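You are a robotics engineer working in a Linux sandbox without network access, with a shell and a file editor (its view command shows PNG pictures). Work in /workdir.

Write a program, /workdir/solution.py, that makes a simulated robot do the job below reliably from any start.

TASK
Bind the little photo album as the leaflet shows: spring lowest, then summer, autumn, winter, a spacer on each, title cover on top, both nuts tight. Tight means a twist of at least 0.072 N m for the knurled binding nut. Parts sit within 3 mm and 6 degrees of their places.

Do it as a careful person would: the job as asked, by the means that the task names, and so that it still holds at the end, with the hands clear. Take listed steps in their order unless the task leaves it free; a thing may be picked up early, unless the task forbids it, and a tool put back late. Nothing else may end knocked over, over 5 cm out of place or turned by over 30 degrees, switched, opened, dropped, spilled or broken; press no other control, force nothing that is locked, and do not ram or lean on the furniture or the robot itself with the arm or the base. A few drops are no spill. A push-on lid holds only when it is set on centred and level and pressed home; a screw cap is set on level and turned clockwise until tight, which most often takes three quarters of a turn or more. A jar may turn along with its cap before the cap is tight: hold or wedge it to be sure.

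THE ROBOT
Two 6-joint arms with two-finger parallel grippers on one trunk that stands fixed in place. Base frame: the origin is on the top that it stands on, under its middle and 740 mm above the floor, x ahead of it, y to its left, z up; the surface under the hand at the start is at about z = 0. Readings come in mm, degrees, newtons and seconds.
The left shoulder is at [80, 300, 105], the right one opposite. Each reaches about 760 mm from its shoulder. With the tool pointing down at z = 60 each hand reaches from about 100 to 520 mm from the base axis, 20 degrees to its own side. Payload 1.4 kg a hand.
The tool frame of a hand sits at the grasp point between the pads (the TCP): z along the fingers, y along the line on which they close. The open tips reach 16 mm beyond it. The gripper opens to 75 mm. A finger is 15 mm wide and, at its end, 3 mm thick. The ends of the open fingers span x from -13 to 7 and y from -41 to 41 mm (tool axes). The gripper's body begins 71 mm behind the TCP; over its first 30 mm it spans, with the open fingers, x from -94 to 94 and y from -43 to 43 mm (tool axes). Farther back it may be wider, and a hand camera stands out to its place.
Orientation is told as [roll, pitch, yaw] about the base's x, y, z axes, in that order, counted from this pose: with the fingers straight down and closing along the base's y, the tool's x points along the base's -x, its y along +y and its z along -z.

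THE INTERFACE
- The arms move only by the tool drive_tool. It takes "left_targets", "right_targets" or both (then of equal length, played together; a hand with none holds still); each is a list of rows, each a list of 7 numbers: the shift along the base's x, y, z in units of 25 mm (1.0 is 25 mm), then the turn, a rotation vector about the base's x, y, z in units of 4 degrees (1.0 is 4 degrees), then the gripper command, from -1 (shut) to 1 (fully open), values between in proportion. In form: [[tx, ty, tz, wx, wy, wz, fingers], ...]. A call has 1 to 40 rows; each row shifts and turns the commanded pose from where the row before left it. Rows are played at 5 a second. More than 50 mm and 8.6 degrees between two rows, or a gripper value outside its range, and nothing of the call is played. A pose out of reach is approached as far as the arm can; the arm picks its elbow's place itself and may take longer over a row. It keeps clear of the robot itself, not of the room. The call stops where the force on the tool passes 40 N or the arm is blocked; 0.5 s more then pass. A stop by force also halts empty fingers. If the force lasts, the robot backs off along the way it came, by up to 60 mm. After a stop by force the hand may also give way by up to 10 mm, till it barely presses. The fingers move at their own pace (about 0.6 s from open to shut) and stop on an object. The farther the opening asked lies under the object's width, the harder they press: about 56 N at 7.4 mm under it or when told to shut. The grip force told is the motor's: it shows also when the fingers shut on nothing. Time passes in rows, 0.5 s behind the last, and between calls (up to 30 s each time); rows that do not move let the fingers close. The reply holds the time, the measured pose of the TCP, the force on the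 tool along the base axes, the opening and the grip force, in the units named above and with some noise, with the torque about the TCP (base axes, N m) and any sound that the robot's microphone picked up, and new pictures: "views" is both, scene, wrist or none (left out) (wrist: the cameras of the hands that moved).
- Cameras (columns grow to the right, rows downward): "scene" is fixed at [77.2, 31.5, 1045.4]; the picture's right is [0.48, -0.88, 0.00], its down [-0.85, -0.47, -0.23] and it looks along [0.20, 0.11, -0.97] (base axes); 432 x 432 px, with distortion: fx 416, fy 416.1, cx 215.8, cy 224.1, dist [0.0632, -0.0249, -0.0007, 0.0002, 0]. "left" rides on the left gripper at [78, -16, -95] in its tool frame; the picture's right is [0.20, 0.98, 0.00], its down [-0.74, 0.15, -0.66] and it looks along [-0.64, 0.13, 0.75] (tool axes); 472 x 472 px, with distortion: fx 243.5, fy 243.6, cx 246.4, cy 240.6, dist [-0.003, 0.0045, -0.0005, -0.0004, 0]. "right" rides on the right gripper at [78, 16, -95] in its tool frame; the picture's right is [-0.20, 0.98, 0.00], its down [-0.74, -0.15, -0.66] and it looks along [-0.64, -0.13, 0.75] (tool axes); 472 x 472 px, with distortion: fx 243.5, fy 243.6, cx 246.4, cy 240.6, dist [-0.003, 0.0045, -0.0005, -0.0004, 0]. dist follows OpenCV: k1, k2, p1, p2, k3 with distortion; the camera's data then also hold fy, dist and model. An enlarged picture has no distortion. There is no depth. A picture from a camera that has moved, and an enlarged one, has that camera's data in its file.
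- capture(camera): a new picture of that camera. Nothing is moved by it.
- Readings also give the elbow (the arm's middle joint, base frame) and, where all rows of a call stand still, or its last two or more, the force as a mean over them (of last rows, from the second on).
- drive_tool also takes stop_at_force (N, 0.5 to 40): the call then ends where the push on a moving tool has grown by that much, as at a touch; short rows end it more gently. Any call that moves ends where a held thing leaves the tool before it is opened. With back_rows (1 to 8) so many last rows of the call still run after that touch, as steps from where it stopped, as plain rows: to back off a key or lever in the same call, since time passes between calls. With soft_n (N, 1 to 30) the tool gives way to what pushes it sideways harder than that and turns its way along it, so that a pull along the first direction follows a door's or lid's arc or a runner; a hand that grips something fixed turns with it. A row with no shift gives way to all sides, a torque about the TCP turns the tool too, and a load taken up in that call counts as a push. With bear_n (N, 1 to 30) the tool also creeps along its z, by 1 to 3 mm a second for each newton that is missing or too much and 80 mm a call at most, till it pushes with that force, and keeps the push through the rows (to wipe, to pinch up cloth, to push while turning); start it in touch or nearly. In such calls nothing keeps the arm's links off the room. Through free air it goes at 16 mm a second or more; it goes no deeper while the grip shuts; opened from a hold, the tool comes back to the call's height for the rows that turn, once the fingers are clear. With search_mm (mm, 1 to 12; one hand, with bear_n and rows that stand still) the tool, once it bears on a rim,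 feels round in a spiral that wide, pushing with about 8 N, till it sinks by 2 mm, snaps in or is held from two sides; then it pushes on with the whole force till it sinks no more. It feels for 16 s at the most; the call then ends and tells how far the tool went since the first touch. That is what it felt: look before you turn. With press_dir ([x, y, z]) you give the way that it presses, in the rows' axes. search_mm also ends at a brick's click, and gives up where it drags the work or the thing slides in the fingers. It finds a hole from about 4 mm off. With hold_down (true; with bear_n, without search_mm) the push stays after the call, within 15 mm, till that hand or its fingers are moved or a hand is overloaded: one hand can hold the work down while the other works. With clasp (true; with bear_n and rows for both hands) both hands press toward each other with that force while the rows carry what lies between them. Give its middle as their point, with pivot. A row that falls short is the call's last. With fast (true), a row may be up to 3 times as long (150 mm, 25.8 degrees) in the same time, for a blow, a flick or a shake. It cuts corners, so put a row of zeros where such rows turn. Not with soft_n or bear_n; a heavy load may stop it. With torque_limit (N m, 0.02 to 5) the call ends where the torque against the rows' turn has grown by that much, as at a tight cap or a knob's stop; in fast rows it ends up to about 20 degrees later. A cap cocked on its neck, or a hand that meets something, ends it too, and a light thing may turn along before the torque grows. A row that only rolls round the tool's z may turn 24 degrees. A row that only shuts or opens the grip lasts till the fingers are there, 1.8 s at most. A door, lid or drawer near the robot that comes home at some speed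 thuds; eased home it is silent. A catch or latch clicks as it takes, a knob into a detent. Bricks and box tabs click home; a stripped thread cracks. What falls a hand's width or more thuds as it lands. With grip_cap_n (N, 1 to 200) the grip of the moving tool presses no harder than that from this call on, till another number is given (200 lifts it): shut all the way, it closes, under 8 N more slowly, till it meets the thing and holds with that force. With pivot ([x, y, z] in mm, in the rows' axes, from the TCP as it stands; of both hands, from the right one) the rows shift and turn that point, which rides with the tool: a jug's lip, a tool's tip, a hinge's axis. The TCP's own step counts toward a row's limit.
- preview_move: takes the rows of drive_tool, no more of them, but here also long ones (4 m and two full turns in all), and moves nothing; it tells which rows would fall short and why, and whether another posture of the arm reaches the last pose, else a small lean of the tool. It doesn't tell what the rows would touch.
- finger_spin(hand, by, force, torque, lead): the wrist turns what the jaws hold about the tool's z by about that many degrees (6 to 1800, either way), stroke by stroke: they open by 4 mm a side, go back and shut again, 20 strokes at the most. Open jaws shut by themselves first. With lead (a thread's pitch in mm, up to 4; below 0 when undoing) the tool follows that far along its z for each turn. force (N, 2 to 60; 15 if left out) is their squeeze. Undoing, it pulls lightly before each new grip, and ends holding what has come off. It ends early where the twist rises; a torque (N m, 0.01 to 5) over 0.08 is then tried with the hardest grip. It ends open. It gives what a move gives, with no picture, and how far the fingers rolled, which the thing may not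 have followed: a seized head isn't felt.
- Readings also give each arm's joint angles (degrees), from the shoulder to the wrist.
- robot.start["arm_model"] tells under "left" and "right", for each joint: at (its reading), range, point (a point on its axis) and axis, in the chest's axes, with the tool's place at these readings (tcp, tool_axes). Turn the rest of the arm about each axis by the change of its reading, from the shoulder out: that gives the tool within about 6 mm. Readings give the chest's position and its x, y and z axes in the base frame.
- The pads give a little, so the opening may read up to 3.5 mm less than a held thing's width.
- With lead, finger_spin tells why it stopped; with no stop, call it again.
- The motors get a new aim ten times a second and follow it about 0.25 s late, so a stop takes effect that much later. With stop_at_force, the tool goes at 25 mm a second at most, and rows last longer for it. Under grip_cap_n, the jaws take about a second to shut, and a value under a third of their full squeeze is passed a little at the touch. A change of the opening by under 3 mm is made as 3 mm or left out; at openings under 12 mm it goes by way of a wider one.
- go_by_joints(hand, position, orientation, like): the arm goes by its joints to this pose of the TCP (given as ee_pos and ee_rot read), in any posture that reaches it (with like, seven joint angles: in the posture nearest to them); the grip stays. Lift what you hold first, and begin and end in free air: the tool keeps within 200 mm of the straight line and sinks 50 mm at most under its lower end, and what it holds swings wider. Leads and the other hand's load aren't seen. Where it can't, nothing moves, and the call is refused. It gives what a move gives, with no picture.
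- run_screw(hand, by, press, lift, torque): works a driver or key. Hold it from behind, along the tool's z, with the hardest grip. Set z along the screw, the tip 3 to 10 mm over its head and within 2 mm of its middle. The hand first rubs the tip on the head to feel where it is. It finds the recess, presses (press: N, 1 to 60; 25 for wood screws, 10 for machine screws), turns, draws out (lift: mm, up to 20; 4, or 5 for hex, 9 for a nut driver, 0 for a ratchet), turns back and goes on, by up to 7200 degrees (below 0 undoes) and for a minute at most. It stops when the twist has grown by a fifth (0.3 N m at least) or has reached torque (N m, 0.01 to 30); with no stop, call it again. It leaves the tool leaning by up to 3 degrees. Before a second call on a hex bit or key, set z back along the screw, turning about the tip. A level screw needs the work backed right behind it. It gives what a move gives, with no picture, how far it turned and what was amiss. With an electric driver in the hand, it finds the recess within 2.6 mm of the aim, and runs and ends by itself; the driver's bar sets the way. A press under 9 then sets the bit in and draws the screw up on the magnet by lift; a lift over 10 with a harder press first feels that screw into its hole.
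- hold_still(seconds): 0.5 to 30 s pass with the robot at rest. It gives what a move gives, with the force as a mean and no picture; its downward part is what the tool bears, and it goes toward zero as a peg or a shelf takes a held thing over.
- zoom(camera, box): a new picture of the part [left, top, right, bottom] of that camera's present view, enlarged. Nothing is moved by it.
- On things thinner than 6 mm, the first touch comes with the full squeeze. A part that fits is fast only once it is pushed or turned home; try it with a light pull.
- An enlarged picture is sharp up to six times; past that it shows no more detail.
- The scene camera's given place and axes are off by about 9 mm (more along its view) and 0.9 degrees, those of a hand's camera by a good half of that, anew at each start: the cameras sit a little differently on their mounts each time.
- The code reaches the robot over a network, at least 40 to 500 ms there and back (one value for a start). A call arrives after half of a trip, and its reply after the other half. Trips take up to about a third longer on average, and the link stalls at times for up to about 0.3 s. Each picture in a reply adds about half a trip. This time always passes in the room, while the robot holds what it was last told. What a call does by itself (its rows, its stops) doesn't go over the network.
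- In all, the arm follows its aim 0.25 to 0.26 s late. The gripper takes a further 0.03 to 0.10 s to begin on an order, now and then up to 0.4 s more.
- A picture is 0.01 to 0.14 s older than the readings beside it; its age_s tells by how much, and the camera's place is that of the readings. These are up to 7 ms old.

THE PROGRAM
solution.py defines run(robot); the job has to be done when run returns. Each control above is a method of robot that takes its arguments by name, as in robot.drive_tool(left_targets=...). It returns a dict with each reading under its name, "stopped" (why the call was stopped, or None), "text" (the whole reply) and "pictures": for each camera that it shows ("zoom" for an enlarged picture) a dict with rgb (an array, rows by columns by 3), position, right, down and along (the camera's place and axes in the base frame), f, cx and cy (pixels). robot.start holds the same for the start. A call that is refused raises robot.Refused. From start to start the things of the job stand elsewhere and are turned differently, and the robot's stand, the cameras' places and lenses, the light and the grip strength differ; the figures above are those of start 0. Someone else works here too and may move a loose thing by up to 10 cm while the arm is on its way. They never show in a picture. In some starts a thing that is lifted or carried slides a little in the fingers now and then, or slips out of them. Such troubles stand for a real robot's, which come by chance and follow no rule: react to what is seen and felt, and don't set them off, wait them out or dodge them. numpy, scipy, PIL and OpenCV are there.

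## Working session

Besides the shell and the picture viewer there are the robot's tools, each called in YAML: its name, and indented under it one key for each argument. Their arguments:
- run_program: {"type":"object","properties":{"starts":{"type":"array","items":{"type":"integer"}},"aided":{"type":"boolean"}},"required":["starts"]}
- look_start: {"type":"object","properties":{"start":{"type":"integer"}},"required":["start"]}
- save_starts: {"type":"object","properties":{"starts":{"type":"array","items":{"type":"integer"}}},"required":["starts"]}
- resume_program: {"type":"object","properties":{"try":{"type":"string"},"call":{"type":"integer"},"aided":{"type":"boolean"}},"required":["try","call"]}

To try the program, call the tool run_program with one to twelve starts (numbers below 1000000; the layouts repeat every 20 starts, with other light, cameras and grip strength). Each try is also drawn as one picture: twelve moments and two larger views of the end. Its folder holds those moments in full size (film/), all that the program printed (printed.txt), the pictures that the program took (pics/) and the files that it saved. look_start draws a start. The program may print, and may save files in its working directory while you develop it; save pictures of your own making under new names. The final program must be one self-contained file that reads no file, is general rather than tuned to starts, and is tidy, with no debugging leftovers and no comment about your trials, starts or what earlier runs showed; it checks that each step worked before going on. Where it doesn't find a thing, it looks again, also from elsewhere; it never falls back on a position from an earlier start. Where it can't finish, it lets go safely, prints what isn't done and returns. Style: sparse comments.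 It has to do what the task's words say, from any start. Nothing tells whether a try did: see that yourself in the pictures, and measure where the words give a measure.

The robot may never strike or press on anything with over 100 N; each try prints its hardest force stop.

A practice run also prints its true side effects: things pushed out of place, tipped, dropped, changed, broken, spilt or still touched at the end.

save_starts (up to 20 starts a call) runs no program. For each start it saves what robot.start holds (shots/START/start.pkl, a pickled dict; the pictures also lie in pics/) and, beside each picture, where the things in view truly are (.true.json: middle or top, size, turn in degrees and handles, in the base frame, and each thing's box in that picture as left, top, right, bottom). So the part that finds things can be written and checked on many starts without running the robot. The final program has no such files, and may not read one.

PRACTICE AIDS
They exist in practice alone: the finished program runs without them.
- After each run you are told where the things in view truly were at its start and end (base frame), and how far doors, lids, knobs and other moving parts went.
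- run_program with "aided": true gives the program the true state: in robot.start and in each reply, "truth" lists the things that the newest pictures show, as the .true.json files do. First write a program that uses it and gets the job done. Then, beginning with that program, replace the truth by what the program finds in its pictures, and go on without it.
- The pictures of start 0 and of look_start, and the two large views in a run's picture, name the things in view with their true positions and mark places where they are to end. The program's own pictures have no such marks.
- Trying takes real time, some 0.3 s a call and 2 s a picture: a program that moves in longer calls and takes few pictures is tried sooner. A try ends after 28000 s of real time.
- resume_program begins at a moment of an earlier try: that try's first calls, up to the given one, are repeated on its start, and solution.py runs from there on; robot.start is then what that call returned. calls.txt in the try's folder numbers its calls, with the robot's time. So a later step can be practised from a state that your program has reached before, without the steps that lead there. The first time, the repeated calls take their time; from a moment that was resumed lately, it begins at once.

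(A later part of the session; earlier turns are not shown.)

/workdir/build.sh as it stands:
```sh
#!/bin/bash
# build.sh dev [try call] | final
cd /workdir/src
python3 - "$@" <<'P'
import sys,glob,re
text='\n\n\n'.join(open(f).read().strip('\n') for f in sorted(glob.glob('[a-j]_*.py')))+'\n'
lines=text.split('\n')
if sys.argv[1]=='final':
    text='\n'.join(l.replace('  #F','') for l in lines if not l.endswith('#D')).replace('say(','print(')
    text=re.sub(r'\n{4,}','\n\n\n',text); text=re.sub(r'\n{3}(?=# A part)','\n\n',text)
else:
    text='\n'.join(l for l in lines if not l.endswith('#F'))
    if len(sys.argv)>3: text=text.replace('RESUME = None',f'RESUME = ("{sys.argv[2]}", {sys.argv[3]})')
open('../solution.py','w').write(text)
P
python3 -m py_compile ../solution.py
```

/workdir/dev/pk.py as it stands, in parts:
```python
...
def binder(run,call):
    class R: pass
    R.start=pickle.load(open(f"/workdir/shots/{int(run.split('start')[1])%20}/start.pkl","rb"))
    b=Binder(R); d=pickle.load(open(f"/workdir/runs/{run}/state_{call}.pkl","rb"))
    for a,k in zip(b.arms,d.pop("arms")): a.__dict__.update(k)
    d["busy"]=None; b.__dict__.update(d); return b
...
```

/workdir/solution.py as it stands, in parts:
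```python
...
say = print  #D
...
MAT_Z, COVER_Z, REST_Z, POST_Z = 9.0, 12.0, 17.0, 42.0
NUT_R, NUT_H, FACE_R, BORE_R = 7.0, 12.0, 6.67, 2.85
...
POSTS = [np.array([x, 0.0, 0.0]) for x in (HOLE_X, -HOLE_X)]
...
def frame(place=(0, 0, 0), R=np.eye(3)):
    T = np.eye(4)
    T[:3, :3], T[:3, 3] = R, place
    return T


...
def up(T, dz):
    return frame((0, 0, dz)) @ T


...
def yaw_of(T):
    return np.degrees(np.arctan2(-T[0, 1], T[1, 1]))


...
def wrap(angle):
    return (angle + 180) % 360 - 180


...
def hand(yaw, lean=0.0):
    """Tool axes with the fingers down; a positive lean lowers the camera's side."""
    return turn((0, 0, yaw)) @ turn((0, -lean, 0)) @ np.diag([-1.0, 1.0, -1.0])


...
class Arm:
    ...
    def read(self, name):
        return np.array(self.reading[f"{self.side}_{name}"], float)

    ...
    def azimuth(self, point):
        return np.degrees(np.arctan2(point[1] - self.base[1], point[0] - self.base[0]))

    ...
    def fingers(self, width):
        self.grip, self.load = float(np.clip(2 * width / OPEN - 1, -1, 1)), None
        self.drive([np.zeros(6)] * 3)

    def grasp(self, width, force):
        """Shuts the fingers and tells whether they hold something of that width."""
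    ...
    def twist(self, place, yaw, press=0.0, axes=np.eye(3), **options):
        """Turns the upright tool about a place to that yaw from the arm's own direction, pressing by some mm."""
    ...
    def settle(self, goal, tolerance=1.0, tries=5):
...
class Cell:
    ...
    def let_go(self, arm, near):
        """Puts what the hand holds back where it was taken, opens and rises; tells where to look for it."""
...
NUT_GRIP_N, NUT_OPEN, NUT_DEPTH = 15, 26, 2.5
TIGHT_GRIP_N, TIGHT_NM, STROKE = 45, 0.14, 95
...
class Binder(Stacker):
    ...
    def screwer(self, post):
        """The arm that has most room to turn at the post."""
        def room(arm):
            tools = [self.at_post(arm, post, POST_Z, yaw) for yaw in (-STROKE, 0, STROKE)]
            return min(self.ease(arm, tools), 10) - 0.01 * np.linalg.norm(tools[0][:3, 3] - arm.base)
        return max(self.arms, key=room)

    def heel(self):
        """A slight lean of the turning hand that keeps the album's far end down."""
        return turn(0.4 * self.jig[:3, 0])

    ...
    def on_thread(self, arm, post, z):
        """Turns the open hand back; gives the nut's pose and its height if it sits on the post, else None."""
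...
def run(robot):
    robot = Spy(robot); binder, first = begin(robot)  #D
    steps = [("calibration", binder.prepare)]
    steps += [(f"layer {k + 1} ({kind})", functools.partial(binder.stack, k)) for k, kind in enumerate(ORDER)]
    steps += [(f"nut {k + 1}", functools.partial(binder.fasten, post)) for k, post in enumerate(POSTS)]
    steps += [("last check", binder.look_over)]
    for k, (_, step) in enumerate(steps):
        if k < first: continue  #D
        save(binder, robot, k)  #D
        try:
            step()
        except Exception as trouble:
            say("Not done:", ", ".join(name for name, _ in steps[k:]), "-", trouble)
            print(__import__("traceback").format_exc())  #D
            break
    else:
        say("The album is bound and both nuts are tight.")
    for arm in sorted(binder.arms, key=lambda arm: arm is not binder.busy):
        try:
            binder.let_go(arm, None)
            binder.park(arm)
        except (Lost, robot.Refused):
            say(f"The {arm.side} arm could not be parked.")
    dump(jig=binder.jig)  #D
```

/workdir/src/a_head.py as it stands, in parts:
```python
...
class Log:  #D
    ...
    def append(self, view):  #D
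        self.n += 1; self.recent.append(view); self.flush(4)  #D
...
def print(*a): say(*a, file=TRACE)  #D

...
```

View /workdir/runs/048_start105/film.png

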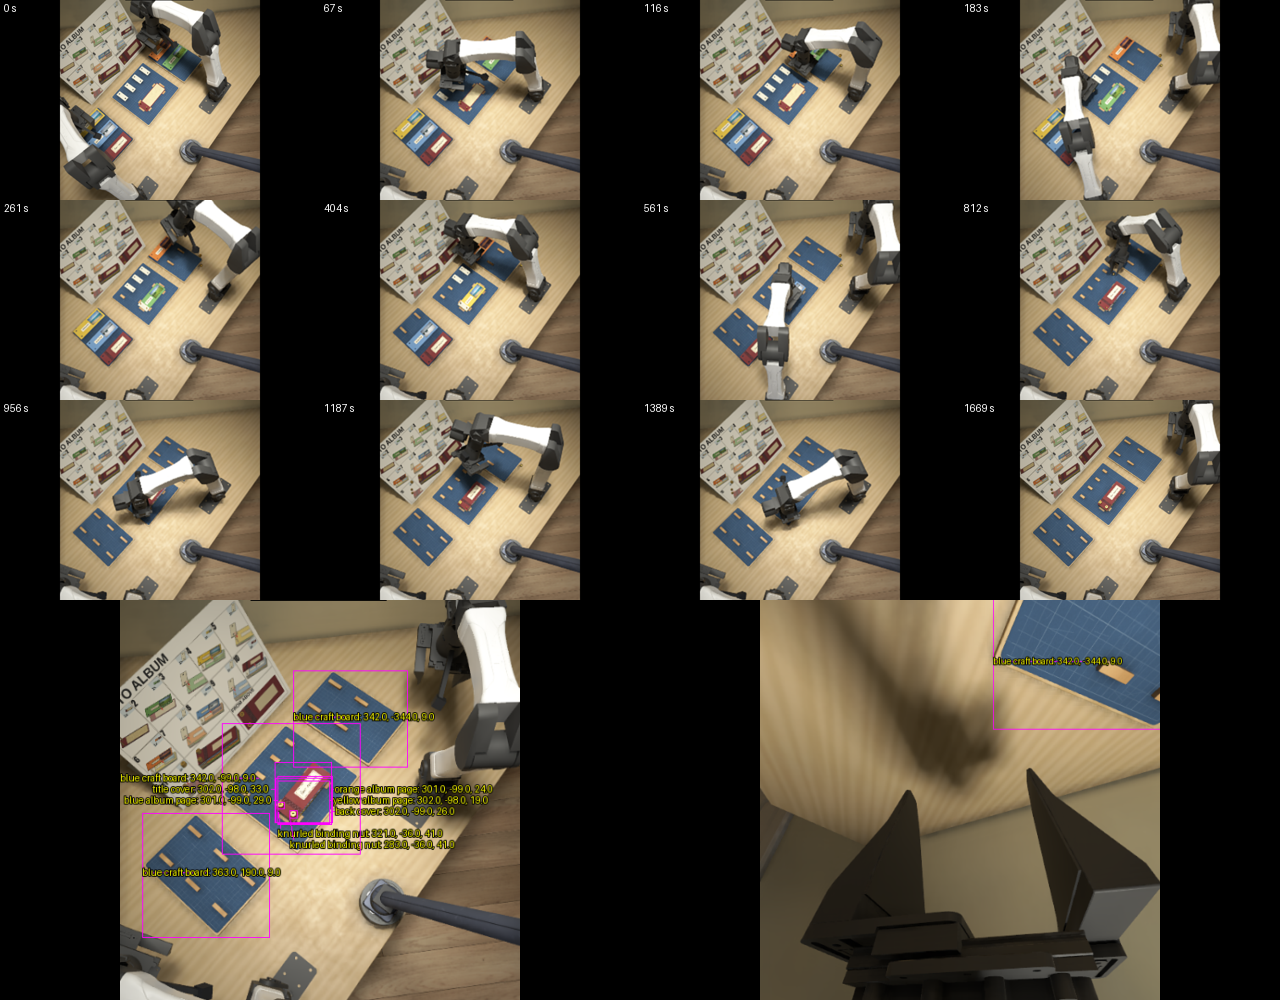

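run_program:
  starts: [101,117,120,122,123,124,127,129,130,131,132,133]

```text
start 101: the program ran to its end; ended at 1390 s after 711 calls; force stops 0; side effects: none; picture: runs/049_start101/film.png
truly, at the start (base frame, mm): green album page middle [349.0, -378.0, 20.0], turned -96.0 degrees; spacer strip middle [417.0, -12.0, 19.0], turned -90.0 degrees; yellow album page middle [450.0, 178.0, 20.0], turned -85.0 degrees; spacer strip middle [417.0, -70.0, 19.0], turned -90.0 degrees; orange album page middle [435.0, -387.0, 20.0], turned -96.0 degrees; spacer strip middle [417.0, -128.0, 19.0], turned -90.0 degrees; blue album page middle [363.0, 170.0, 20.0], turned -85.0 degrees; spacer strip middle [417.0, -186.0, 19.0], turned -90.0 degrees; title cover middle [277.0, 161.0, 19.0], turned -85.0 degrees; knurled binding nut middle [232.0, -435.0, 15.0], turned -84.0 degrees; blue craft board middle [349.0, -378.0, 9.0], turned -96.0 degrees; blue craft board middle [363.0, 170.0, 9.0], turned -85.0 degrees; blue craft board middle [342.0, -99.0, 9.0], turned -90.0 degrees; back cover middle [302.0, -99.0, 26.0], turned -90.0 degrees; leaflet middle [607.0, -99.0, 133.0], turned -90.0 degrees
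truly, at the end (base frame, mm): green album page middle [302.0, -98.0, 14.0], turned -90.0 degrees; spacer strip middle [303.0, -35.0, 15.0], turned -90.0 degrees; yellow album page middle [303.0, -98.0, 19.0], turned -90.0 degrees; spacer strip middle [303.0, -35.0, 20.0], turned -90.0 degrees; orange album page middle [303.0, -98.0, 24.0], turned -90.0 degrees; spacer strip middle [303.0, -35.0, 25.0], turned -90.0 degrees; blue album page middle [303.0, -98.0, 29.0], turned -90.0 degrees; spacer strip middle [303.0, -35.0, 30.0], turned -90.0 degrees; title cover middle [302.0, -98.0, 33.0], turned -90.0 degrees; knurled binding nut middle [284.0, -35.0, 41.0], turned 66.0 degrees; knurled binding nut middle [322.0, -35.0, 41.0], turned 34.0 degrees; blue craft board middle [349.0, -378.0, 9.0], turned -96.0 degrees; blue craft board middle [363.0, 170.0, 9.0], turned -85.0 degrees
The album is bound and both nuts are tight.

start 117: the program ran to its end; ended at 1512 s after 702 calls; force stops 0; side effects: none; picture: runs/049_start117/film.png
truly, at the start (base frame, mm): green album page middle [342.0, -415.0, 20.0], turned -90.0 degrees; spacer strip middle [417.0, -83.0, 19.0], turned -90.0 degrees; yellow album page middle [433.0, 120.0, 20.0], turned -90.0 degrees; spacer strip middle [417.0, -141.0, 19.0], turned -90.0 degrees; orange album page middle [429.0, -415.0, 20.0], turned -90.0 degrees; spacer strip middle [417.0, -199.0, 19.0], turned -90.0 degrees; blue album page middle [346.0, 120.0, 20.0], turned -90.0 degrees; spacer strip middle [417.0, -257.0, 19.0], turned -90.0 degrees; title cover middle [259.0, 121.0, 19.0], turned -90.0 degrees; knurled binding nut middle [235.0, -454.0, 15.0], turned 95.0 degrees; knurled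 binding nut middle [283.0, -498.0, 15.0], turned 0.0 degrees; blue craft board middle [346.0, 120.0, 9.0], turned -90.0 degrees; blue craft board middle [342.0, -415.0, 9.0], turned -90.0 degrees; blue craft board middle [342.0, -170.0, 9.0], turned -90.0 degrees; back cover middle [302.0, -170.0, 26.0], turned -90.0 degrees; leaflet middle [604.0, -162.0, 133.0], turned -89.0 degrees
truly, at the end (base frame, mm): green album page middle [303.0, -169.0, 14.0], turned -90.0 degrees; spacer strip middle [303.0, -106.0, 15.0], turned -90.0 degrees; yellow album page middle [303.0, -169.0, 19.0], turned -90.0 degrees; spacer strip middle [303.0, -106.0, 20.0], turned -90.0 degrees; orange album page middle [303.0, -169.0, 24.0], turned -90.0 degrees; spacer strip middle [302.0, -106.0, 25.0], turned -90.0 degrees; blue album page middle [303.0, -168.0, 29.0], turned -90.0 degrees; spacer strip middle [303.0, -106.0, 30.0], turned -90.0 degrees; title cover middle [303.0, -168.0, 33.0], turned -90.0 degrees; knurled binding nut middle [322.0, -106.0, 41.0], turned -85.0 degrees; knurled binding nut middle [284.0, -106.0, 41.0], turned 131.0 degrees; blue craft board middle [346.0, 120.0, 9.0], turned -90.0 degrees; blue craft board middle [342.0, -415.0, 9.0], turned -90.0 degrees; back cover middle [303.0, -169.0, 26.0], turned -90.0 degrees; blue craft board middle [342.0, -169.0, 9.0], turned -90.0 degrees
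The album is bound and both nuts are tight.

start 120: the program ran to its end; ended at 1635 s after 771 calls; force stops 0; side effects: none; picture: runs/049_start120/film.png
truly, at the start (base frame, mm): green album page middle [319.0, -167.0, 20.0], turned -92.0 degrees; spacer strip middle [417.0, 200.0, 19.0], turned -90.0 degrees; yellow album page middle [459.0, 411.0, 20.0], turned -83.0 degrees; spacer strip middle [417.0, 142.0, 19.0], turned -90.0 degrees; orange album page middle [406.0, -171.0, 20.0], turned -92.0 degrees; spacer strip middle [417.0, 84.0, 19.0], turned -90.0 degrees; blue album page middle [373.0, 401.0, 20.0], turned -83.0 degrees; spacer strip middle [417.0, 26.0, 19.0], turned -90.0 degrees; title cover middle [287.0, 391.0, 19.0], turned -83.0 degrees; knurled binding nut middle [232.0, -114.0, 15.0], turned 55.0 degrees; knurled binding nut middle [218.0, -219.0, 15.0], turned 35.0 degrees; blue craft board middle [319.0, -167.0, 9.0], turned -92.0 degrees; blue craft board middle [373.0, 401.0, 9.0], turned -83.0 degrees; blue craft board middle [342.0, 113.0, 9.0], turned -90.0 degrees; back cover middle [302.0, 113.0, 26.0], turned -90.0 degrees; leaflet middle [606.0, 106.0, 133.0], turned -90.0 degrees
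truly, at the end (base frame, mm): green album page middle [303.0, 114.0, 14.0], turned -89.0 degrees; yellow album page middle [303.0, 114.0, 19.0], turned -90.0 degrees; orange album page middle [303.0, 114.0, 24.0], turned -89.0 degrees; spacer strip middle [302.0, 177.0, 25.0], turned -89.0 degrees; blue album page middle [302.0, 114.0, 29.0], turned -90.0 degrees; spacer strip middle [301.0, 177.0, 30.0], turned -90.0 degrees; title cover middle [302.0, 114.0, 33.0], turned -90.0 degrees; knurled binding nut middle [321.0, 177.0, 41.0], turned 164.0 degrees; knurled binding nut middle [283.0, 177.0, 41.0], turned -143.0 degrees; blue craft board middle [319.0, -167.0, 9.0], turned -92.0 degrees; blue craft board middle [373.0, 401.0, 9.0], turned -83.0 degrees; back cover middle [302.0, 114.0, 26.0], turned -90.0 degrees; blue craft board middle [342.0, 113.0, 9.0], turned -90.0 degrees
The album is bound and both nuts are tight.

start 122: the program ran to its end; ended at 1360 s after 747 calls; force stops 0; side effects: none; picture: runs/049_start122/film.png
truly, at the start (base frame, mm): green album page middle [341.0, -417.0, 20.0], turned -92.0 degrees; spacer strip middle [417.0, -83.0, 19.0], turned -90.0 degrees; yellow album page middle [411.0, 123.0, 20.0], turned -86.0 degrees; spacer strip middle [417.0, -141.0, 19.0], turned -90.0 degrees; orange album page middle [428.0, -421.0, 20.0], turned -92.0 degrees; spacer strip middle [417.0, -199.0, 19.0], turned -90.0 degrees; blue album page middle [324.0, 117.0, 20.0], turned -86.0 degrees; spacer strip middle [417.0, -257.0, 19.0], turned -90.0 degrees; title cover middle [238.0, 111.0, 19.0], turned -86.0 degrees; knurled binding nut middle [288.0, -513.0, 6.0], turned -5.0 degrees; knurled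 binding nut middle [257.0, -469.0, 15.0], turned -58.0 degrees; blue craft board middle [324.0, 117.0, 9.0], turned -86.0 degrees; blue craft board middle [341.0, -417.0, 9.0], turned -92.0 degrees; blue craft board middle [342.0, -170.0, 9.0], turned -90.0 degrees; back cover middle [302.0, -170.0, 26.0], turned -90.0 degrees; leaflet middle [607.0, -170.0, 133.0], turned -90.0 degrees
truly, at the end (base frame, mm): green album page middle [303.0, -168.0, 14.0], turned -89.0 degrees; spacer strip middle [302.0, -106.0, 15.0], turned -89.0 degrees; yellow album page middle [302.0, -169.0, 19.0], turned -90.0 degrees; spacer strip middle [301.0, -106.0, 20.0], turned -90.0 degrees; orange album page middle [302.0, -169.0, 24.0], turned -90.0 degrees; spacer strip middle [302.0, -106.0, 25.0], turned -90.0 degrees; blue album page middle [302.0, -169.0, 29.0], turned -90.0 degrees; spacer strip middle [301.0, -106.0, 30.0], turned -90.0 degrees; title cover middle [302.0, -168.0, 33.0], turned -90.0 degrees; knurled binding nut middle [283.0, -106.0, 41.0], turned -2.0 degrees; knurled binding nut middle [321.0, -106.0, 41.0], turned 92.0 degrees; blue craft board middle [324.0, 117.0, 9.0], turned -86.0 degrees; blue craft board middle [342.0, -417.0, 9.0], turned -92.0 degrees; back cover middle [302.0, -169.0, 26.0], turned -90.0 degrees; blue craft board middle [342.0, -169.0, 9.0], turned -90.0 degrees
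The album is bound and both nuts are tight.

start 123: the program ran to its end; ended at 1508 s after 827 calls; force stops 0; side effects: none; picture: runs/049_start123/film.png
truly, at the start (base frame, mm): green album page middle [342.0, -415.0, 20.0], turned -90.0 degrees; spacer strip middle [417.0, -83.0, 19.0], turned -90.0 degrees; yellow album page middle [447.0, 130.0, 20.0], turned -80.0 degrees; spacer strip middle [417.0, -141.0, 19.0], turned -90.0 degrees; orange album page middle [429.0, -415.0, 20.0], turned -90.0 degrees; spacer strip middle [417.0, -199.0, 19.0], turned -90.0 degrees; blue album page middle [361.0, 115.0, 20.0], turned -80.0 degrees; spacer strip middle [417.0, -257.0, 19.0], turned -90.0 degrees; title cover middle [275.0, 100.0, 19.0], turned -80.0 degrees; knurled binding nut middle [279.0, -500.0, 15.0], turned 120.0 degrees; knurled binding nut middle [207.0, -506.0, 6.0], turned 92.0 degrees; blue craft board middle [361.0, 115.0, 9.0], turned -80.0 degrees; blue craft board middle [342.0, -415.0, 9.0], turned -90.0 degrees; blue craft board middle [342.0, -170.0, 9.0], turned -90.0 degrees; back cover middle [302.0, -170.0, 26.0], turned -90.0 degrees; leaflet middle [607.0, -170.0, 133.0], turned -90.0 degrees
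truly, at the end (base frame, mm): green album page middle [304.0, -168.0, 14.0], turned -90.0 degrees; spacer strip middle [303.0, -105.0, 15.0], turned -90.0 degrees; yellow album page middle [303.0, -168.0, 19.0], turned -90.0 degrees; spacer strip middle [303.0, -105.0, 20.0], turned -90.0 degrees; orange album page middle [303.0, -168.0, 24.0], turned -90.0 degrees; spacer strip middle [303.0, -106.0, 25.0], turned -90.0 degrees; blue album page middle [304.0, -168.0, 29.0], turned -90.0 degrees; spacer strip middle [303.0, -105.0, 30.0], turned -90.0 degrees; title cover middle [302.0, -168.0, 33.0], turned -90.0 degrees; knurled binding nut middle [322.0, -105.0, 41.0], turned -86.0 degrees; knurled binding nut middle [284.0, -105.0, 41.0], turned 138.0 degrees; blue craft board middle [342.0, -415.0, 9.0], turned -90.0 degrees; blue craft board middle [361.0, 115.0, 9.0], turned -80.0 degrees; back cover middle [303.0, -168.0, 26.0], turned -90.0 degrees; blue craft board middle [343.0, -169.0, 9.0], turned -90.0 degrees
The album is bound and both nuts are tight.

start 124: the program ran to its end; ended at 1368 s after 718 calls; force stops 0; side effects: none; picture: runs/049_start124/film.png
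truly, at the start (base frame, mm): green album page middle [332.0, -72.0, 20.0], turned -89.0 degrees; spacer strip middle [417.0, 271.0, 19.0], turned -90.0 degrees; yellow album page middle [393.0, 489.0, 20.0], turned -70.0 degrees; spacer strip middle [417.0, 213.0, 19.0], turned -90.0 degrees; orange album page middle [419.0, -69.0, 20.0], turned -89.0 degrees; spacer strip middle [417.0, 155.0, 19.0], turned -90.0 degrees; blue album page middle [311.0, 459.0, 20.0], turned -70.0 degrees; spacer strip middle [417.0, 97.0, 19.0], turned -90.0 degrees; title cover middle [229.0, 429.0, 19.0], turned -70.0 degrees; knurled binding nut middle [216.0, -51.0, 15.0], turned 16.0 degrees; knurled binding nut middle [253.0, -153.0, 15.0], turned 104.0 degrees; blue craft board middle [332.0, -72.0, 9.0], turned -89.0 degrees; blue craft board middle [311.0, 459.0, 9.0], turned -70.0 degrees; blue craft board middle [342.0, 184.0, 9.0], turned -90.0 degrees; back cover middle [302.0, 184.0, 26.0], turned -90.0 degrees
truly, at the end (base frame, mm): yellow album page middle [302.0, 185.0, 19.0], turned -90.0 degrees; orange album page middle [302.0, 185.0, 24.0], turned -89.0 degrees; blue album page middle [302.0, 185.0, 29.0], turned -89.0 degrees; title cover middle [301.0, 185.0, 33.0], turned -90.0 degrees; knurled binding nut middle [321.0, 248.0, 41.0], turned 102.0 degrees; knurled binding nut middle [283.0, 248.0, 41.0], turned 152.0 degrees; blue craft board middle [311.0, 459.0, 9.0], turned -70.0 degrees; blue craft board middle [332.0, -72.0, 9.0], turned -89.0 degrees; back cover middle [302.0, 185.0, 26.0], turned -90.0 degrees; blue craft board middle [342.0, 184.0, 9.0], turned -90.0 degrees
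The album is bound and both nuts are tight.

start 127: the program ran to its end; ended at 1273 s after 712 calls; force stops 0; side effects: none; picture: runs/049_start127/film.png
truly, at the start (base frame, mm): green album page middle [323.0, -344.0, 20.0], turned -88.0 degrees; spacer strip middle [417.0, -12.0, 19.0], turned -90.0 degrees; yellow album page middle [430.0, 168.0, 20.0], turned -83.0 degrees; spacer strip middle [417.0, -70.0, 19.0], turned -90.0 degrees; orange album page middle [410.0, -341.0, 20.0], turned -88.0 degrees; spacer strip middle [417.0, -128.0, 19.0], turned -90.0 degrees; blue album page middle [344.0, 158.0, 20.0], turned -83.0 degrees; spacer strip middle [417.0, -186.0, 19.0], turned -90.0 degrees; title cover middle [258.0, 148.0, 19.0], turned -83.0 degrees; knurled binding nut middle [227.0, -302.0, 15.0], turned -54.0 degrees; knurled binding nut middle [234.0, -422.0, 15.0], turned -156.0 degrees; blue craft board middle [344.0, 158.0, 9.0], turned -83.0 degrees; blue craft board middle [323.0, -344.0, 9.0], turned -88.0 degrees; blue craft board middle [342.0, -99.0, 9.0], turned -90.0 degrees; back cover middle [302.0, -99.0, 26.0], turned -90.0 degrees; leaflet middle [607.0, -99.0, 133.0], turned -90.0 degrees
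truly, at the end (base frame, mm): green album page middle [303.0, -98.0, 14.0], turned -90.0 degrees; spacer strip middle [303.0, -35.0, 15.0], turned -90.0 degrees; yellow album page middle [303.0, -98.0, 19.0], turned -90.0 degrees; spacer strip middle [303.0, -35.0, 20.0], turned -90.0 degrees; orange album page middle [302.0, -98.0, 24.0], turned -90.0 degrees; spacer strip middle [303.0, -35.0, 25.0], turned -90.0 degrees; blue album page middle [302.0, -98.0, 29.0], turned -91.0 degrees; spacer strip middle [303.0, -35.0, 30.0], turned -90.0 degrees; title cover middle [303.0, -98.0, 33.0], turned -90.0 degrees; knurled binding nut middle [322.0, -35.0, 41.0], turned 31.0 degrees; knurled binding nut middle [284.0, -35.0, 41.0], turned 4.0 degrees; blue craft board middle [323.0, -344.0, 9.0], turned -88.0 degrees; blue craft board middle [344.0, 158.0, 9.0], turned -83.0 degrees; back cover middle [303.0, -98.0, 26.0], turned -90.0 degrees; blue craft board middle [342.0, -98.0, 9.0], turned -90.0 degrees
The album is bound and both nuts are tight.

start 129: the program ran to its end; ended at 1576 s after 745 calls; force stops 0; side effects: none; picture: runs/049_start129/film.png
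truly, at the start (base frame, mm): green album page middle [342.0, -415.0, 20.0], turned -90.0 degrees; spacer strip middle [417.0, -83.0, 19.0], turned -90.0 degrees; yellow album page middle [400.0, 82.0, 20.0], turned -84.0 degrees; spacer strip middle [417.0, -141.0, 19.0], turned -90.0 degrees; orange album page middle [429.0, -415.0, 20.0], turned -90.0 degrees; spacer strip middle [417.0, -199.0, 19.0], turned -90.0 degrees; blue album page middle [314.0, 74.0, 20.0], turned -84.0 degrees; spacer strip middle [417.0, -257.0, 19.0], turned -90.0 degrees; title cover middle [227.0, 65.0, 19.0], turned -84.0 degrees; knurled binding nut middle [263.0, -486.0, 15.0], turned -29.0 degrees; blue craft board middle [342.0, -415.0, 9.0], turned -90.0 degrees; blue craft board middle [342.0, -170.0, 9.0], turned -90.0 degrees; back cover middle [302.0, -170.0, 26.0], turned -90.0 degrees; blue craft board middle [314.0, 74.0, 9.0], turned -84.0 degrees; leaflet middle [607.0, -170.0, 133.0], turned -90.0 degrees
truly, at the end (base frame, mm): green album page middle [302.0, -170.0, 14.0], turned -90.0 degrees; spacer strip middle [302.0, -107.0, 15.0], turned -90.0 degrees; yellow album page middle [303.0, -169.0, 19.0], turned -89.0 degrees; spacer strip middle [301.0, -107.0, 20.0], turned -90.0 degrees; orange album page middle [301.0, -170.0, 24.0], turned -90.0 degrees; spacer strip middle [301.0, -107.0, 25.0], turned -90.0 degrees; blue album page middle [303.0, -169.0, 29.0], turned -89.0 degrees; spacer strip middle [302.0, -106.0, 30.0], turned -90.0 degrees; title cover middle [302.0, -169.0, 33.0], turned -90.0 degrees; knurled binding nut middle [321.0, -106.0, 41.0], turned 139.0 degrees; knurled binding nut middle [283.0, -106.0, 41.0], turned -149.0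 degrees; blue craft board middle [342.0, -415.0, 9.0], turned -90.0 degrees; blue craft board middle [314.0, 74.0, 9.0], turned -84.0 degrees; back cover middle [302.0, -169.0, 26.0], turned -90.0 degrees; blue craft board middle [342.0, -169.0, 9.0], turned -90.0 degrees
The album is bound and both nuts are tight.

start 130: the program ran to its end; ended at 1360 s after 786 calls; force stops 0; side effects: none; picture: runs/049_start130/film.png
truly, at the start (base frame, mm): green album page middle [325.0, -411.0, 20.0], turned -94.0 degrees; spacer strip middle [417.0, -83.0, 19.0], turned -90.0 degrees; yellow album page middle [411.0, 106.0, 20.0], turned -92.0 degrees; spacer strip middle [417.0, -141.0, 19.0], turned -90.0 degrees; orange album page middle [412.0, -417.0, 20.0], turned -94.0 degrees; spacer strip middle [417.0, -199.0, 19.0], turned -90.0 degrees; blue album page middle [324.0, 108.0, 20.0], turned -92.0 degrees; spacer strip middle [417.0, -257.0, 19.0], turned -90.0 degrees; title cover middle [237.0, 110.0, 19.0], turned -92.0 degrees; knurled binding nut middle [238.0, -439.0, 15.0], turned -94.0 degrees; blue craft board middle [324.0, 108.0, 9.0], turned -92.0 degrees; blue craft board middle [325.0, -411.0, 9.0], turned -94.0 degrees; blue craft board middle [342.0, -170.0, 9.0], turned -90.0 degrees; back cover middle [302.0, -170.0, 26.0], turned -90.0 degrees; leaflet middle [607.0, -170.0, 133.0], turned -90.0 degrees
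truly, at the end (base frame, mm): green album page middle [302.0, -169.0, 14.0], turned -90.0 degrees; spacer strip middle [302.0, -106.0, 15.0], turned -90.0 degrees; yellow album page middle [303.0, -169.0, 19.0], turned -89.0 degrees; spacer strip middle [302.0, -106.0, 20.0], turned -89.0 degrees; orange album page middle [303.0, -169.0, 24.0], turned -89.0 degrees; spacer strip middle [302.0, -106.0, 25.0], turned -89.0 degrees; blue album page middle [302.0, -169.0, 29.0], turned -89.0 degrees; spacer strip middle [301.0, -106.0, 30.0], turned -90.0 degrees; title cover middle [302.0, -169.0, 33.0], turned -89.0 degrees; knurled binding nut middle [321.0, -106.0, 41.0], turned -133.0 degrees; knurled binding nut middle [283.0, -106.0, 41.0], turned 43.0 degrees; blue craft board middle [324.0, 108.0, 9.0], turned -92.0 degrees; blue craft board middle [325.0, -411.0, 9.0], turned -94.0 degrees; back cover middle [302.0, -169.0, 26.0], turned -90.0 degrees; blue craft board middle [342.0, -169.0, 9.0], turned -90.0 degrees
The album is bound and both nuts are tight.

start 131: the program ran to its end; ended at 1513 s after 745 calls; force stops 0; side effects: none; picture: runs/049_start131/film.png
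truly, at the start (base frame, mm): green album page middle [321.0, -96.0, 20.0], turned -81.0 degrees; spacer strip middle [417.0, 271.0, 19.0], turned -90.0 degrees; yellow album page middle [425.0, 450.0, 20.0], turned -97.0 degrees; spacer strip middle [417.0, 213.0, 19.0], turned -90.0 degrees; orange album page middle [407.0, -83.0, 20.0], turned -81.0 degrees; spacer strip middle [417.0, 155.0, 19.0], turned -90.0 degrees; blue album page middle [338.0, 461.0, 20.0], turned -97.0 degrees; spacer strip middle [417.0, 97.0, 19.0], turned -90.0 degrees; title cover middle [252.0, 472.0, 19.0], turned -97.0 degrees; knurled binding nut middle [211.0, -67.0, 15.0], turned 151.0 degrees; knurled binding nut middle [211.0, -146.0, 15.0], turned 133.0 degrees; blue craft board middle [321.0, -96.0, 9.0], turned -81.0 degrees; blue craft board middle [338.0, 461.0, 9.0], turned -97.0 degrees; blue craft board middle [342.0, 184.0, 9.0], turned -90.0 degrees; back cover middle [302.0, 184.0, 26.0], turned -90.0 degrees
truly, at the end (base frame, mm): green album page middle [302.0, 185.0, 14.0], turned -90.0 degrees; spacer strip middle [302.0, 248.0, 15.0], turned -90.0 degrees; yellow album page middle [302.0, 184.0, 19.0], turned -89.0 degrees; spacer strip middle [302.0, 248.0, 20.0], turned -90.0 degrees; orange album page middle [302.0, 184.0, 24.0], turned -90.0 degrees; spacer strip middle [302.0, 247.0, 25.0], turned -90.0 degrees; blue album page middle [302.0, 184.0, 29.0], turned -90.0 degrees; spacer strip middle [301.0, 248.0, 30.0], turned -90.0 degrees; title cover middle [302.0, 185.0, 33.0], turned -90.0 degrees; knurled binding nut middle [321.0, 247.0, 41.0], turned -51.0 degrees; knurled binding nut middle [283.0, 247.0, 41.0], turned -153.0 degrees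; blue craft board middle [338.0, 461.0, 9.0], turned -97.0 degrees; blue craft board middle [321.0, -96.0, 9.0], turned -81.0 degrees; back cover middle [302.0, 184.0, 26.0], turned -90.0 degrees; blue craft board middle [342.0, 184.0, 9.0], turned -90.0 degrees
The album is bound and both nuts are tight.

start 132: the program ran to its end; ended at 1362 s after 679 calls; force stops 0; side effects: none; picture: runs/049_start132/film.png
truly, at the start (base frame, mm): green album page middle [337.0, -66.0, 20.0], turned -92.0 degrees; spacer strip middle [417.0, 271.0, 19.0], turned -90.0 degrees; yellow album page middle [384.0, 456.0, 20.0], turned -86.0 degrees; spacer strip middle [417.0, 213.0, 19.0], turned -90.0 degrees; orange album page middle [424.0, -68.0, 20.0], turned -92.0 degrees; spacer strip middle [417.0, 155.0, 19.0], turned -90.0 degrees; blue album page middle [297.0, 449.0, 20.0], turned -86.0 degrees; spacer strip middle [417.0, 97.0, 19.0], turned -90.0 degrees; title cover middle [210.0, 443.0, 19.0], turned -86.0 degrees; knurled binding nut middle [233.0, 5.0, 15.0], turned -35.0 degrees; knurled binding nut middle [216.0, -123.0, 15.0], turned 73.0 degrees; blue craft board middle [337.0, -66.0, 9.0], turned -92.0 degrees; blue craft board middle [297.0, 449.0, 9.0], turned -86.0 degrees; blue craft board middle [342.0, 184.0, 9.0], turned -90.0 degrees; back cover middle [302.0, 184.0, 26.0], turned -90.0 degrees
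truly, at the end (base frame, mm): yellow album page middle [302.0, 184.0, 19.0], turned -89.0 degrees; orange album page middle [302.0, 184.0, 24.0], turned -90.0 degrees; blue album page middle [302.0, 184.0, 29.0], turned -90.0 degrees; spacer strip middle [301.0, 248.0, 30.0], turned -90.0 degrees; title cover middle [302.0, 184.0, 33.0], turned -90.0 degrees; knurled binding nut middle [321.0, 247.0, 41.0], turned 88.0 degrees; knurled binding nut middle [283.0, 247.0, 41.0], turned 132.0 degrees; blue craft board middle [297.0, 449.0, 9.0], turned -86.0 degrees; blue craft board middle [337.0, -66.0, 9.0], turned -92.0 degrees; back cover middle [302.0, 184.0, 26.0], turned -90.0 degrees; blue craft board middle [342.0, 184.0, 9.0], turned -90.0 degrees
The album is bound and both nuts are tight.

start 133: the program ran to its end; ended at 1319 s after 714 calls; force stops 0; side effects: none; picture: runs/049_start133/film.png
truly, at the start (base frame, mm): green album page middle [328.0, -349.0, 20.0], turned -88.0 degrees; spacer strip middle [417.0, -12.0, 19.0], turned -90.0 degrees; yellow album page middle [439.0, 196.0, 20.0], turned -83.0 degrees; spacer strip middle [417.0, -70.0, 19.0], turned -90.0 degrees; orange album page middle [415.0, -346.0, 20.0], turned -88.0 degrees; spacer strip middle [417.0, -128.0, 19.0], turned -90.0 degrees; blue album page middle [352.0, 186.0, 20.0], turned -83.0 degrees; spacer strip middle [417.0, -186.0, 19.0], turned -90.0 degrees; title cover middle [266.0, 175.0, 19.0], turned -83.0 degrees; knurled binding nut middle [220.0, -289.0, 15.0], turned 162.0 degrees; knurled binding nut middle [212.0, -410.0, 15.0], turned 159.0 degrees; blue craft board middle [352.0, 186.0, 9.0], turned -83.0 degrees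; blue craft board middle [328.0, -349.0, 9.0], turned -88.0 degrees; blue craft board middle [342.0, -99.0, 9.0], turned -90.0 degrees; back cover middle [302.0, -99.0, 26.0], turned -90.0 degrees; leaflet middle [607.0, -99.0, 133.0], turned -90.0 degrees
truly, at the end (base frame, mm): green album page middle [302.0, -98.0, 14.0], turned -91.0 degrees; spacer strip middle [303.0, -35.0, 15.0], turned -91.0 degrees; yellow album page middle [303.0, -98.0, 19.0], turned -90.0 degrees; spacer strip middle [303.0, -35.0, 20.0], turned -90.0 degrees; orange album page middle [302.0, -99.0, 24.0], turned -90.0 degrees; spacer strip middle [302.0, -36.0, 25.0], turned -90.0 degrees; blue album page middle [302.0, -99.0, 29.0], turned -90.0 degrees; spacer strip middle [302.0, -35.0, 30.0], turned -90.0 degrees; title cover middle [302.0, -98.0, 33.0], turned -90.0 degrees; knurled binding nut middle [322.0, -36.0, 41.0], turned -66.0 degrees; knurled binding nut middle [284.0, -35.0, 41.0], turned -30.0 degrees; blue craft board middle [352.0, 186.0, 9.0], turned -83.0 degrees; blue craft board middle [328.0, -349.0, 9.0], turned -88.0 degrees; back cover middle [302.0, -98.0, 26.0], turned -90.0 degrees
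The album is bound and both nuts are tight.
```

```bash
cd /workdir/dev; cat tally.py | head -30; python3 tally.py 049; for r in ../runs/049_*; do echo $r $(grep -c "^gains" $r/trace.txt) $(grep "^gains" $r/trace.txt | sed -n '7p;$p' | tr '\n' ' '); done
```

```text
import sys,glob,re
for d in sorted(sum((glob.glob(f'/workdir/runs/{p}_start*') for p in sys.argv[1:]),[])):
    try: t=open(d+'/trace.txt').read()
    except: continue
    parts=re.split(r'STATE (\d+) (\d+)\n',t)[1:]
    out=[]
    for n,k,body in zip(parts[0::3],parts[1::3],parts[2::3]):
        k=int(k); L='L'*body.count('LOST')
        if 1<=k<=9:
            m=re.search(r'plan \w+ (\w+) \((-?\d+), (-?\d+), (\d+)',body)
            out.append(f"{m.group(1)[0]}{m.group(3)}:{body.count('   offset')}{L}" if m else '?')
        elif k in (10,11): out.append(f"|p{body.count('plan nut')} a{body.count('   aim')} s{body.count('   seat')} T{body.count('TURN')}{'X'*body.count('THROUGH')}{L}")
        elif k==12: out.append('|h'+','.join(f'{float(x):.1f}' for x in re.findall(r'height (\S+)',body)))
    print(d.split('/')[-1],' '.join(out), 'stops',t.count('stopped')-t.count('torque'))
049_start101 r8:3 r22:3L l15:3 r15:3 r0:3 r15:3 l15:3L r8:3 l15:3 |p1 a4 s2 T12 |p1 a4 s2 T12 |h0.5 stops 6
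049_start117 r0:3 r8:3 l15:3 r8:3 r0:3 r0:3 l15:4 r0:3 l15:3 |p1 a5 s2 T13 |p1 a4 s2 T13 |h0.0 stops 4
049_start120 l22:3 l-8:4 l-8:4 l-8:3 r30:3 l15:3 l0:3 l22:3 l0:3 |p2 a6 s2 T13 |p2 a4 s2 T12 |h-0.0 stops 4
049_start122 r0:3 r15:3 l15:3 r8:3 r0:3 r0:3 l15:3 r0:3 l15:3 |p1 a4 s2 T13 |p3 a5 s2 T13 |h-0.1 stops 4
049_start123 r0:4LL r22:4 l15:3L r15:3 r0:3 r15:3 l15:3 r0:3 l15:3 |p1 a4 s2 T13 |p2 a4 s2 T13 |h0.1 stops 10
049_start124 l8:3 l0:3 l0:3 l0:3 l22:3 l0:3 l0:3 l8:3 l0:3 |p1 a4 s2 T12 |p2 a4 s2 T12 |h0.4 stops 4
049_start127 r0:3 r15:3 l8:3 r8:3 r0:3 r8:3 l8:3L r0:3 l8:3 |p1 a5 s2 T13 |p1 a5 s2 T13 |h0.2 stops 4
049_start129 r0:3 r15:3 l15:4 r8:3 r0:3 r8:3 l15:3 r0:3 l15:3 |p1 a5 s2 T13 |p3 a4 s2 T13 |h-0.0 stops 4
049_start130 r0:3 r8:3 l15:4 r8:3 r0:3 r0:3 l15:4 r0:4 l15:3 |p1 a6 s2 T13 |p1 a7 s2 T13 |h-0.0 stops 4
049_start131 l8:3 l0:3 l8:3 l0:3 l15:3 l0:3 l0:3 l8:3 l0:3 |p1 a4 s2 T13 |p2 a5 s2 T13 |h0.3 stops 4
049_start132 l8:3 l0:3 l0:3 l0:3 l22:3 l0:3 l0:4 l8:3 l0:3 |p1 a4 s2 T12 |p1 a5 s2 T12 |h0.5 stops 4
049_start133 r8:3 l22:3 l8:3 r22:3 r0:3 r15:3 l8:3 r8:3 l8:3 |p1 a6 s2 T12 |p1 a5 s2 T13 |h-0.4 stops 4
../runs/049_start101 14 gains [1.05 1. 0.92] 20315 gains [1.04 1. 0.91] 21852
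../runs/049_start117 14 gains [1. 1. 1.03] 17134 gains [1. 1. 1.01] 31013
../runs/049_start120 14 gains [1.03 1. 0.97] 25295 gains [0.98 1. 1. ] 20988
../runs/049_start122 14 gains [1.1 1. 0.91] 19949 gains [1.11 1. 0.91] 31410
../runs/049_start123 14 gains [0.95 1. 1.04] 18394 gains [1.04 1. 1.03] 29847
../runs/049_start124 14 gains [0.95 1. 1.02] 28094 gains [0.97 1. 1.02] 21790
../runs/049_start127 14 gains [0.98 1. 1.05] 20200 gains [0.99 1. 1.04] 23904
../runs/049_start129 14 gains [0.99 1. 1.02] 20358 gains [1.05 1. 0.98] 31968
../runs/049_start130 14 gains [1.02 1. 1.04] 18011 gains [0.98 1. 1.05] 32860
../runs/049_start131 14 gains [0.97 1. 1.08] 33425 gains [1. 1. 1.02] 20231
../runs/049_start132 13 gains [1. 1. 0.97] 27895 gains [0.96 1. 1. ] 20573
../runs/049_start133 14 gains [1.03 1. 0.97] 19686 gains [1.05 1. 0.97] 24326
```

```bash
cd /workdir/runs; for s in 123 101 127; do echo == $s; grep -v -e settle -e " step " -e "^sight" -e "^gains" 049_start$s/trace.txt | grep -B4 -A1 LOST | cut -c1-200; done; grep -h stopped 049_*/trace.txt | cut -c1-90 | sed 's/[0-9.]*$//' | sed 's/[0-9][0-9.]*/N/g' | sort | uniq -c; grep -h TURN 049_*/trace.txt | awk '$3>0{printf "%s:%s ", $3, $4}'
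```

```text
== 123
   grip error [ 0.1   0.54 -0.06  0.57 -0.08  0.18]
   width 55.6 15.2
   in hand 31 ([0.97, 1.0, 0.75], 0.08) [ 0.78  0.45  0.11  0.11 -0.17 -0.02]
stopped stopped in row 9 (right hand): the held thing left the tool; the commanded pose is now the measured one 35.3
LOST spring [ 312.61 -262.67   84.09]
   jig 32 ([224, 225], [58, 91], 0.97, 0.08) [-0.89  1.29  0.46  0.16 -0.    0.07]
--
      blocked [0.3 2.4 9.7]
   width 55.6 16.2
   in hand 42 ([0.89, 1.0, 0.99], 0.15) [ 0.17  0.02 -0.23 -0.16 -0.09 -0.18]
stopped stopped in row 7 (right hand): the held thing left the tool; the commanded pose is now the measured one 40.9
LOST spring [ 315.22 -294.23   76.5 ]
   jig 43 ([226, 233], [58, 91], 0.98, 0.07) [-1.14  1.01  0.4   0.15 -0.01  0.1 ]
--
   grip error [ 0.1   0.62 -0.73  0.05  0.11  0.04]
   width 55.6 15.3
   in hand 85 ([0.99, 1.0, 0.88], 0.1) [ 1.39 -0.19 -0.37 -0.01  0.02 -0.66]
stopped stopped in row 6 (left hand): the held thing left the tool; the commanded pose is now the measured one 26.2
LOST summer [430.34 177.24  82.83]
   jig 86 ([220, 177], [108, 100], 0.96, 0.09) [-0.68 -0.56 -0.07 -0.02  0.04 -0.02]
== 101
   grip error [ 1.15 -0.83  0.59  0.21  0.08  0.23]
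   width 55.6 14.6
   in hand 44 ([0.85, 1.0, 0.48], 0.13) [ 1.82 -1.1   0.51 -0.34  0.44  0.39]
stopped stopped in row 5 (right hand): the held thing left the tool; the commanded pose is now the measured one 33.2
LOST spacer [412.4   13.96  80.98]
   jig 45 ([214, 206], [58, 83], 0.94, 0.08) [-0.77  0.86  0.6   0.14 -0.01  0.05]
--
   jig 109 ([180, 168], [55, 21], 0.95, 0.1) [-0.16  1.2   0.5   0.23 -0.07  0.04]
   seated 110 ([0.92, 0.88], 0.13) [ 0.16 -1.7   1.29 -1.15 -0.27 -0.61]
   height 1.2907507810221972
STATE 306 7
LOST winter [361.41 109.38  25.49]
   detour [104. 105. 107. 109. 111. 112. 114. 116. 116. 105.  94.  85.  75.  66.  58.  50.  42.  35.  28.  22.  16.  11.   6.   1.  -3.  -7.  -9. -12. -13. -14. -13. -12.  -9.  -5.  -1.   5.  11.  18.
== 127
   jig 100 ([153, 149], [55, 32], 0.94, 0.15) [-0.04  0.21  0.46  0.14 -0.   -0.06]
   seated 101 ([1.0, 0.88], 0.13) [-0.17 -0.41  0.91 -0.28 -0.16 -0.62]
   height 0.9130685609823672
STATE 289 7
LOST winter [353.42  74.8   20.95]
   detour [103. 105. 106. 108. 110. 111. 113. 114. 116. 109.  98.  88.  79.  70.  61.  53.  45.  38.  31.  25.  19.  14.   9.   5.   1.  -1.  -3.  -4.  -4.  -4.  -2.   1.   4.   9.  14.  20.  27.  34.
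      1 stopped stopped in row N (left hand): the held thing left the tool; the commanded pose is 
      5 stopped stopped in row N (left hand): the torque grew by the amount asked; the commanded 
     11 stopped stopped in row N (left hand): the torque grew by the amount asked; the commanded p
      3 stopped stopped in row N (right hand): the held thing left the tool; the commanded pose is
      3 stopped stopped in row N (right hand): the torque grew by the amount asked; the commanded
     29 stopped stopped in row N (right hand): the torque grew by the amount asked; the commanded 
1:-125 2:-4 1:-158 2:-15 1:-14 2:-15 1:-23 2:-28 1:-18 2:-22 1:173 2:-8 1:-14 2:-17 1:-20 2:-22 1:-14 2:-16 1:-21 2:-23 1:-125 2:-10 1:-165 2:-4 1:-36 2:-3 1:-24 2:-28 1:-13 2:-16 1:-31 2:-3 1:-11 2:-14 1:-19 2:-22 1:-11 2:-13 1:-19 2:-21 1:-147 2:-13 1:-147 2:-11 1:179 2:-4 1:-17 2:-19 
```

```bash
cd /workdir; ./build.sh dev 047_start105 618; python3 - <<'E'
s=open('solution.py').read()
s=s.replace('''    steps += [("last check", binder.look_over)]''','''    def retest():
        for post in POSTS[:1]:
            arm = binder.screwer(post)
            for limit in (0.08, 0.08):
                nut, z = binder.on_thread(arm, post, 39.0)
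                tool = frame(nut[:3, 3] - [0, 0, NUT_DEPTH], hand(arm.azimuth(nut[:3, 3]) + STROKE))
                if arm.tool()[2, 3] > POST_Z + 8:
                    arm.settle(up(tool, 11), 1.5)
                arm.settle(tool, 1.1, 4)
                arm.source = arm.tool()
                arm.grasp(2 * NUT_R - 0.5, TIGHT_GRIP_N)
                arm.twist(tool[:3, 3], -STROKE, 4.5, binder.heel(), torque_limit=limit)
                say("RETEST", limit, z, arm.stop, round(wrap(yaw_of(arm.tool()) - yaw_of(tool))))
                arm.fingers(NUT_OPEN)
            binder.let_go(arm, None)
    steps += [("retest", retest), ("last check", binder.look_over)]''')
open('solution.py','w').write(s)
E
grep -c RETEST solution.py
```

```text
1
```

resume_program:
  try: "047_start105"
  call: 618

```text
start 105: the program ran to its end; ended at 1707 s after 243 calls; force stops 0; side effects: none; picture: runs/050_start105/film.png
truly, at the start (base frame, mm): green album page middle [342.0, -344.0, 20.0], turned -90.0 degrees; spacer strip middle [417.0, -12.0, 19.0], turned -90.0 degrees; yellow album page middle [450.0, 185.0, 20.0], turned -93.0 degrees; spacer strip middle [417.0, -70.0, 19.0], turned -90.0 degrees; orange album page middle [429.0, -344.0, 20.0], turned -90.0 degrees; spacer strip middle [417.0, -128.0, 19.0], turned -90.0 degrees; blue album page middle [363.0, 190.0, 20.0], turned -93.0 degrees; spacer strip middle [417.0, -186.0, 19.0], turned -90.0 degrees; title cover middle [277.0, 195.0, 19.0], turned -93.0 degrees; knurled binding nut middle [209.0, -393.0, 6.0], turned 87.0 degrees; blue craft board middle [363.0, 190.0, 9.0], turned -93.0 degrees; blue craft board middle [342.0, -344.0, 9.0], turned -90.0 degrees; blue craft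 board middle [342.0, -99.0, 9.0], turned -90.0 degrees; back cover middle [302.0, -99.0, 26.0], turned -90.0 degrees; leaflet middle [607.0, -99.0, 133.0], turned -90.0 degrees
truly, at the end (base frame, mm): green album page middle [303.0, -97.0, 14.0], turned -90.0 degrees; spacer strip middle [302.0, -35.0, 15.0], turned -90.0 degrees; yellow album page middle [302.0, -98.0, 19.0], turned -90.0 degrees; spacer strip middle [302.0, -35.0, 20.0], turned -90.0 degrees; orange album page middle [302.0, -98.0, 24.0], turned -91.0 degrees; spacer strip middle [302.0, -35.0, 25.0], turned -91.0 degrees; blue album page middle [302.0, -98.0, 29.0], turned -91.0 degrees; spacer strip middle [302.0, -34.0, 30.0], turned -91.0 degrees; title cover middle [302.0, -97.0, 33.0], turned -90.0 degrees; knurled binding nut middle [321.0, -35.0, 41.0], turned -74.0 degrees; knurled binding nut middle [283.0, -35.0, 41.0], turned -124.0 degrees; blue craft board middle [342.0, -344.0, 9.0], turned -90.0 degrees; blue craft board middle [363.0, 190.0, 9.0], turned -93.0 degrees; back cover middle [303.0, -98.0, 26.0], turned -90.0 degrees; blue craft board middle [342.0, -98.0, 9.0], turned -90.0 degrees
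RETEST 0.08 40.6780277445821 stopped in row 4 (right hand): the torque grew by the amount asked; the commanded pose is now the measured one -12
RETEST 0.08 40.52753936734088 stopped in row 4 (right hand): the torque grew by the amount asked; the commanded pose is now the measured one -12
The album is bound and both nuts are tight.
```

```bash
cd /workdir; ./build.sh dev; cd runs; for s in 101 127; do grep -e "found winter" -e "LOST winter" -e "plan winter" 049_start$s/trace.txt; done; echo; cat 04[179]_*/trace.txt | grep "found" | awk '{k=$2} {print}' | python3 -c "
import sys,re,collections
D=collections.defaultdict(list)
for l in sys.stdin:
    m=re.match(r'\s+found (\w+) (\d+) \[(.*?)\] (\S+) \(\[(.*?)\]',l)
    if m: D[m[1]].append((list(map(float,m[3].split())),float(m[4]),eval(m[5])))
for k,v in D.items():
    print(k,len(v))
    for p,s,sh in v:
        if k!='spacer' and (abs(p[5])>60 or min(sh)<0.6): print('    ',p,s,sh)
"
```

```text
   found winter 49 [  65.29  123.22   25.49    2.75   -0.81 -175.42] 2.75 ([0.8, 1.0, 0.54], 0.16)
LOST winter [361.41 109.38  25.49]
   found winter 111 [ 55.28 268.41  17.87   0.29   0.45   5.11] 3.4 ([0.96, 1.0, 0.99], 0.09)
plan winter left (-90, 15, 0, np.float64(15.63308701449941))
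   found winter 27 [  51.53  114.01   20.95   -0.38   -0.64 -173.53] 2.29 ([0.86, 1.0, 0.49], 0.12)
LOST winter [353.42  74.8   20.95]
   found winter 102 [ 35.31 256.28  18.11   0.16   0.22   6.43] 3.33 ([0.99, 1.0, 0.98], 0.11)
plan winter left (-90, 8, 0, np.float64(12.753479178808021))

spring 38
spacer 184
autumn 36
title 38
summer 38
winter 40
     [51.47, 113.78, 20.67, -0.87, -0.11, -173.46] 2.22 (0.88, 1.0, 0.61)
     [46.94, 109.9, 22.7, 6.85, 1.32, -172.82] 2.21 (1.0, 0.94, 0.42)
     [65.29, 123.22, 25.49, 2.75, -0.81, -175.42] 2.75 (0.8, 1.0, 0.54)
     [51.53, 114.01, 20.95, -0.38, -0.64, -173.53] 2.29 (0.86, 1.0, 0.49)
```

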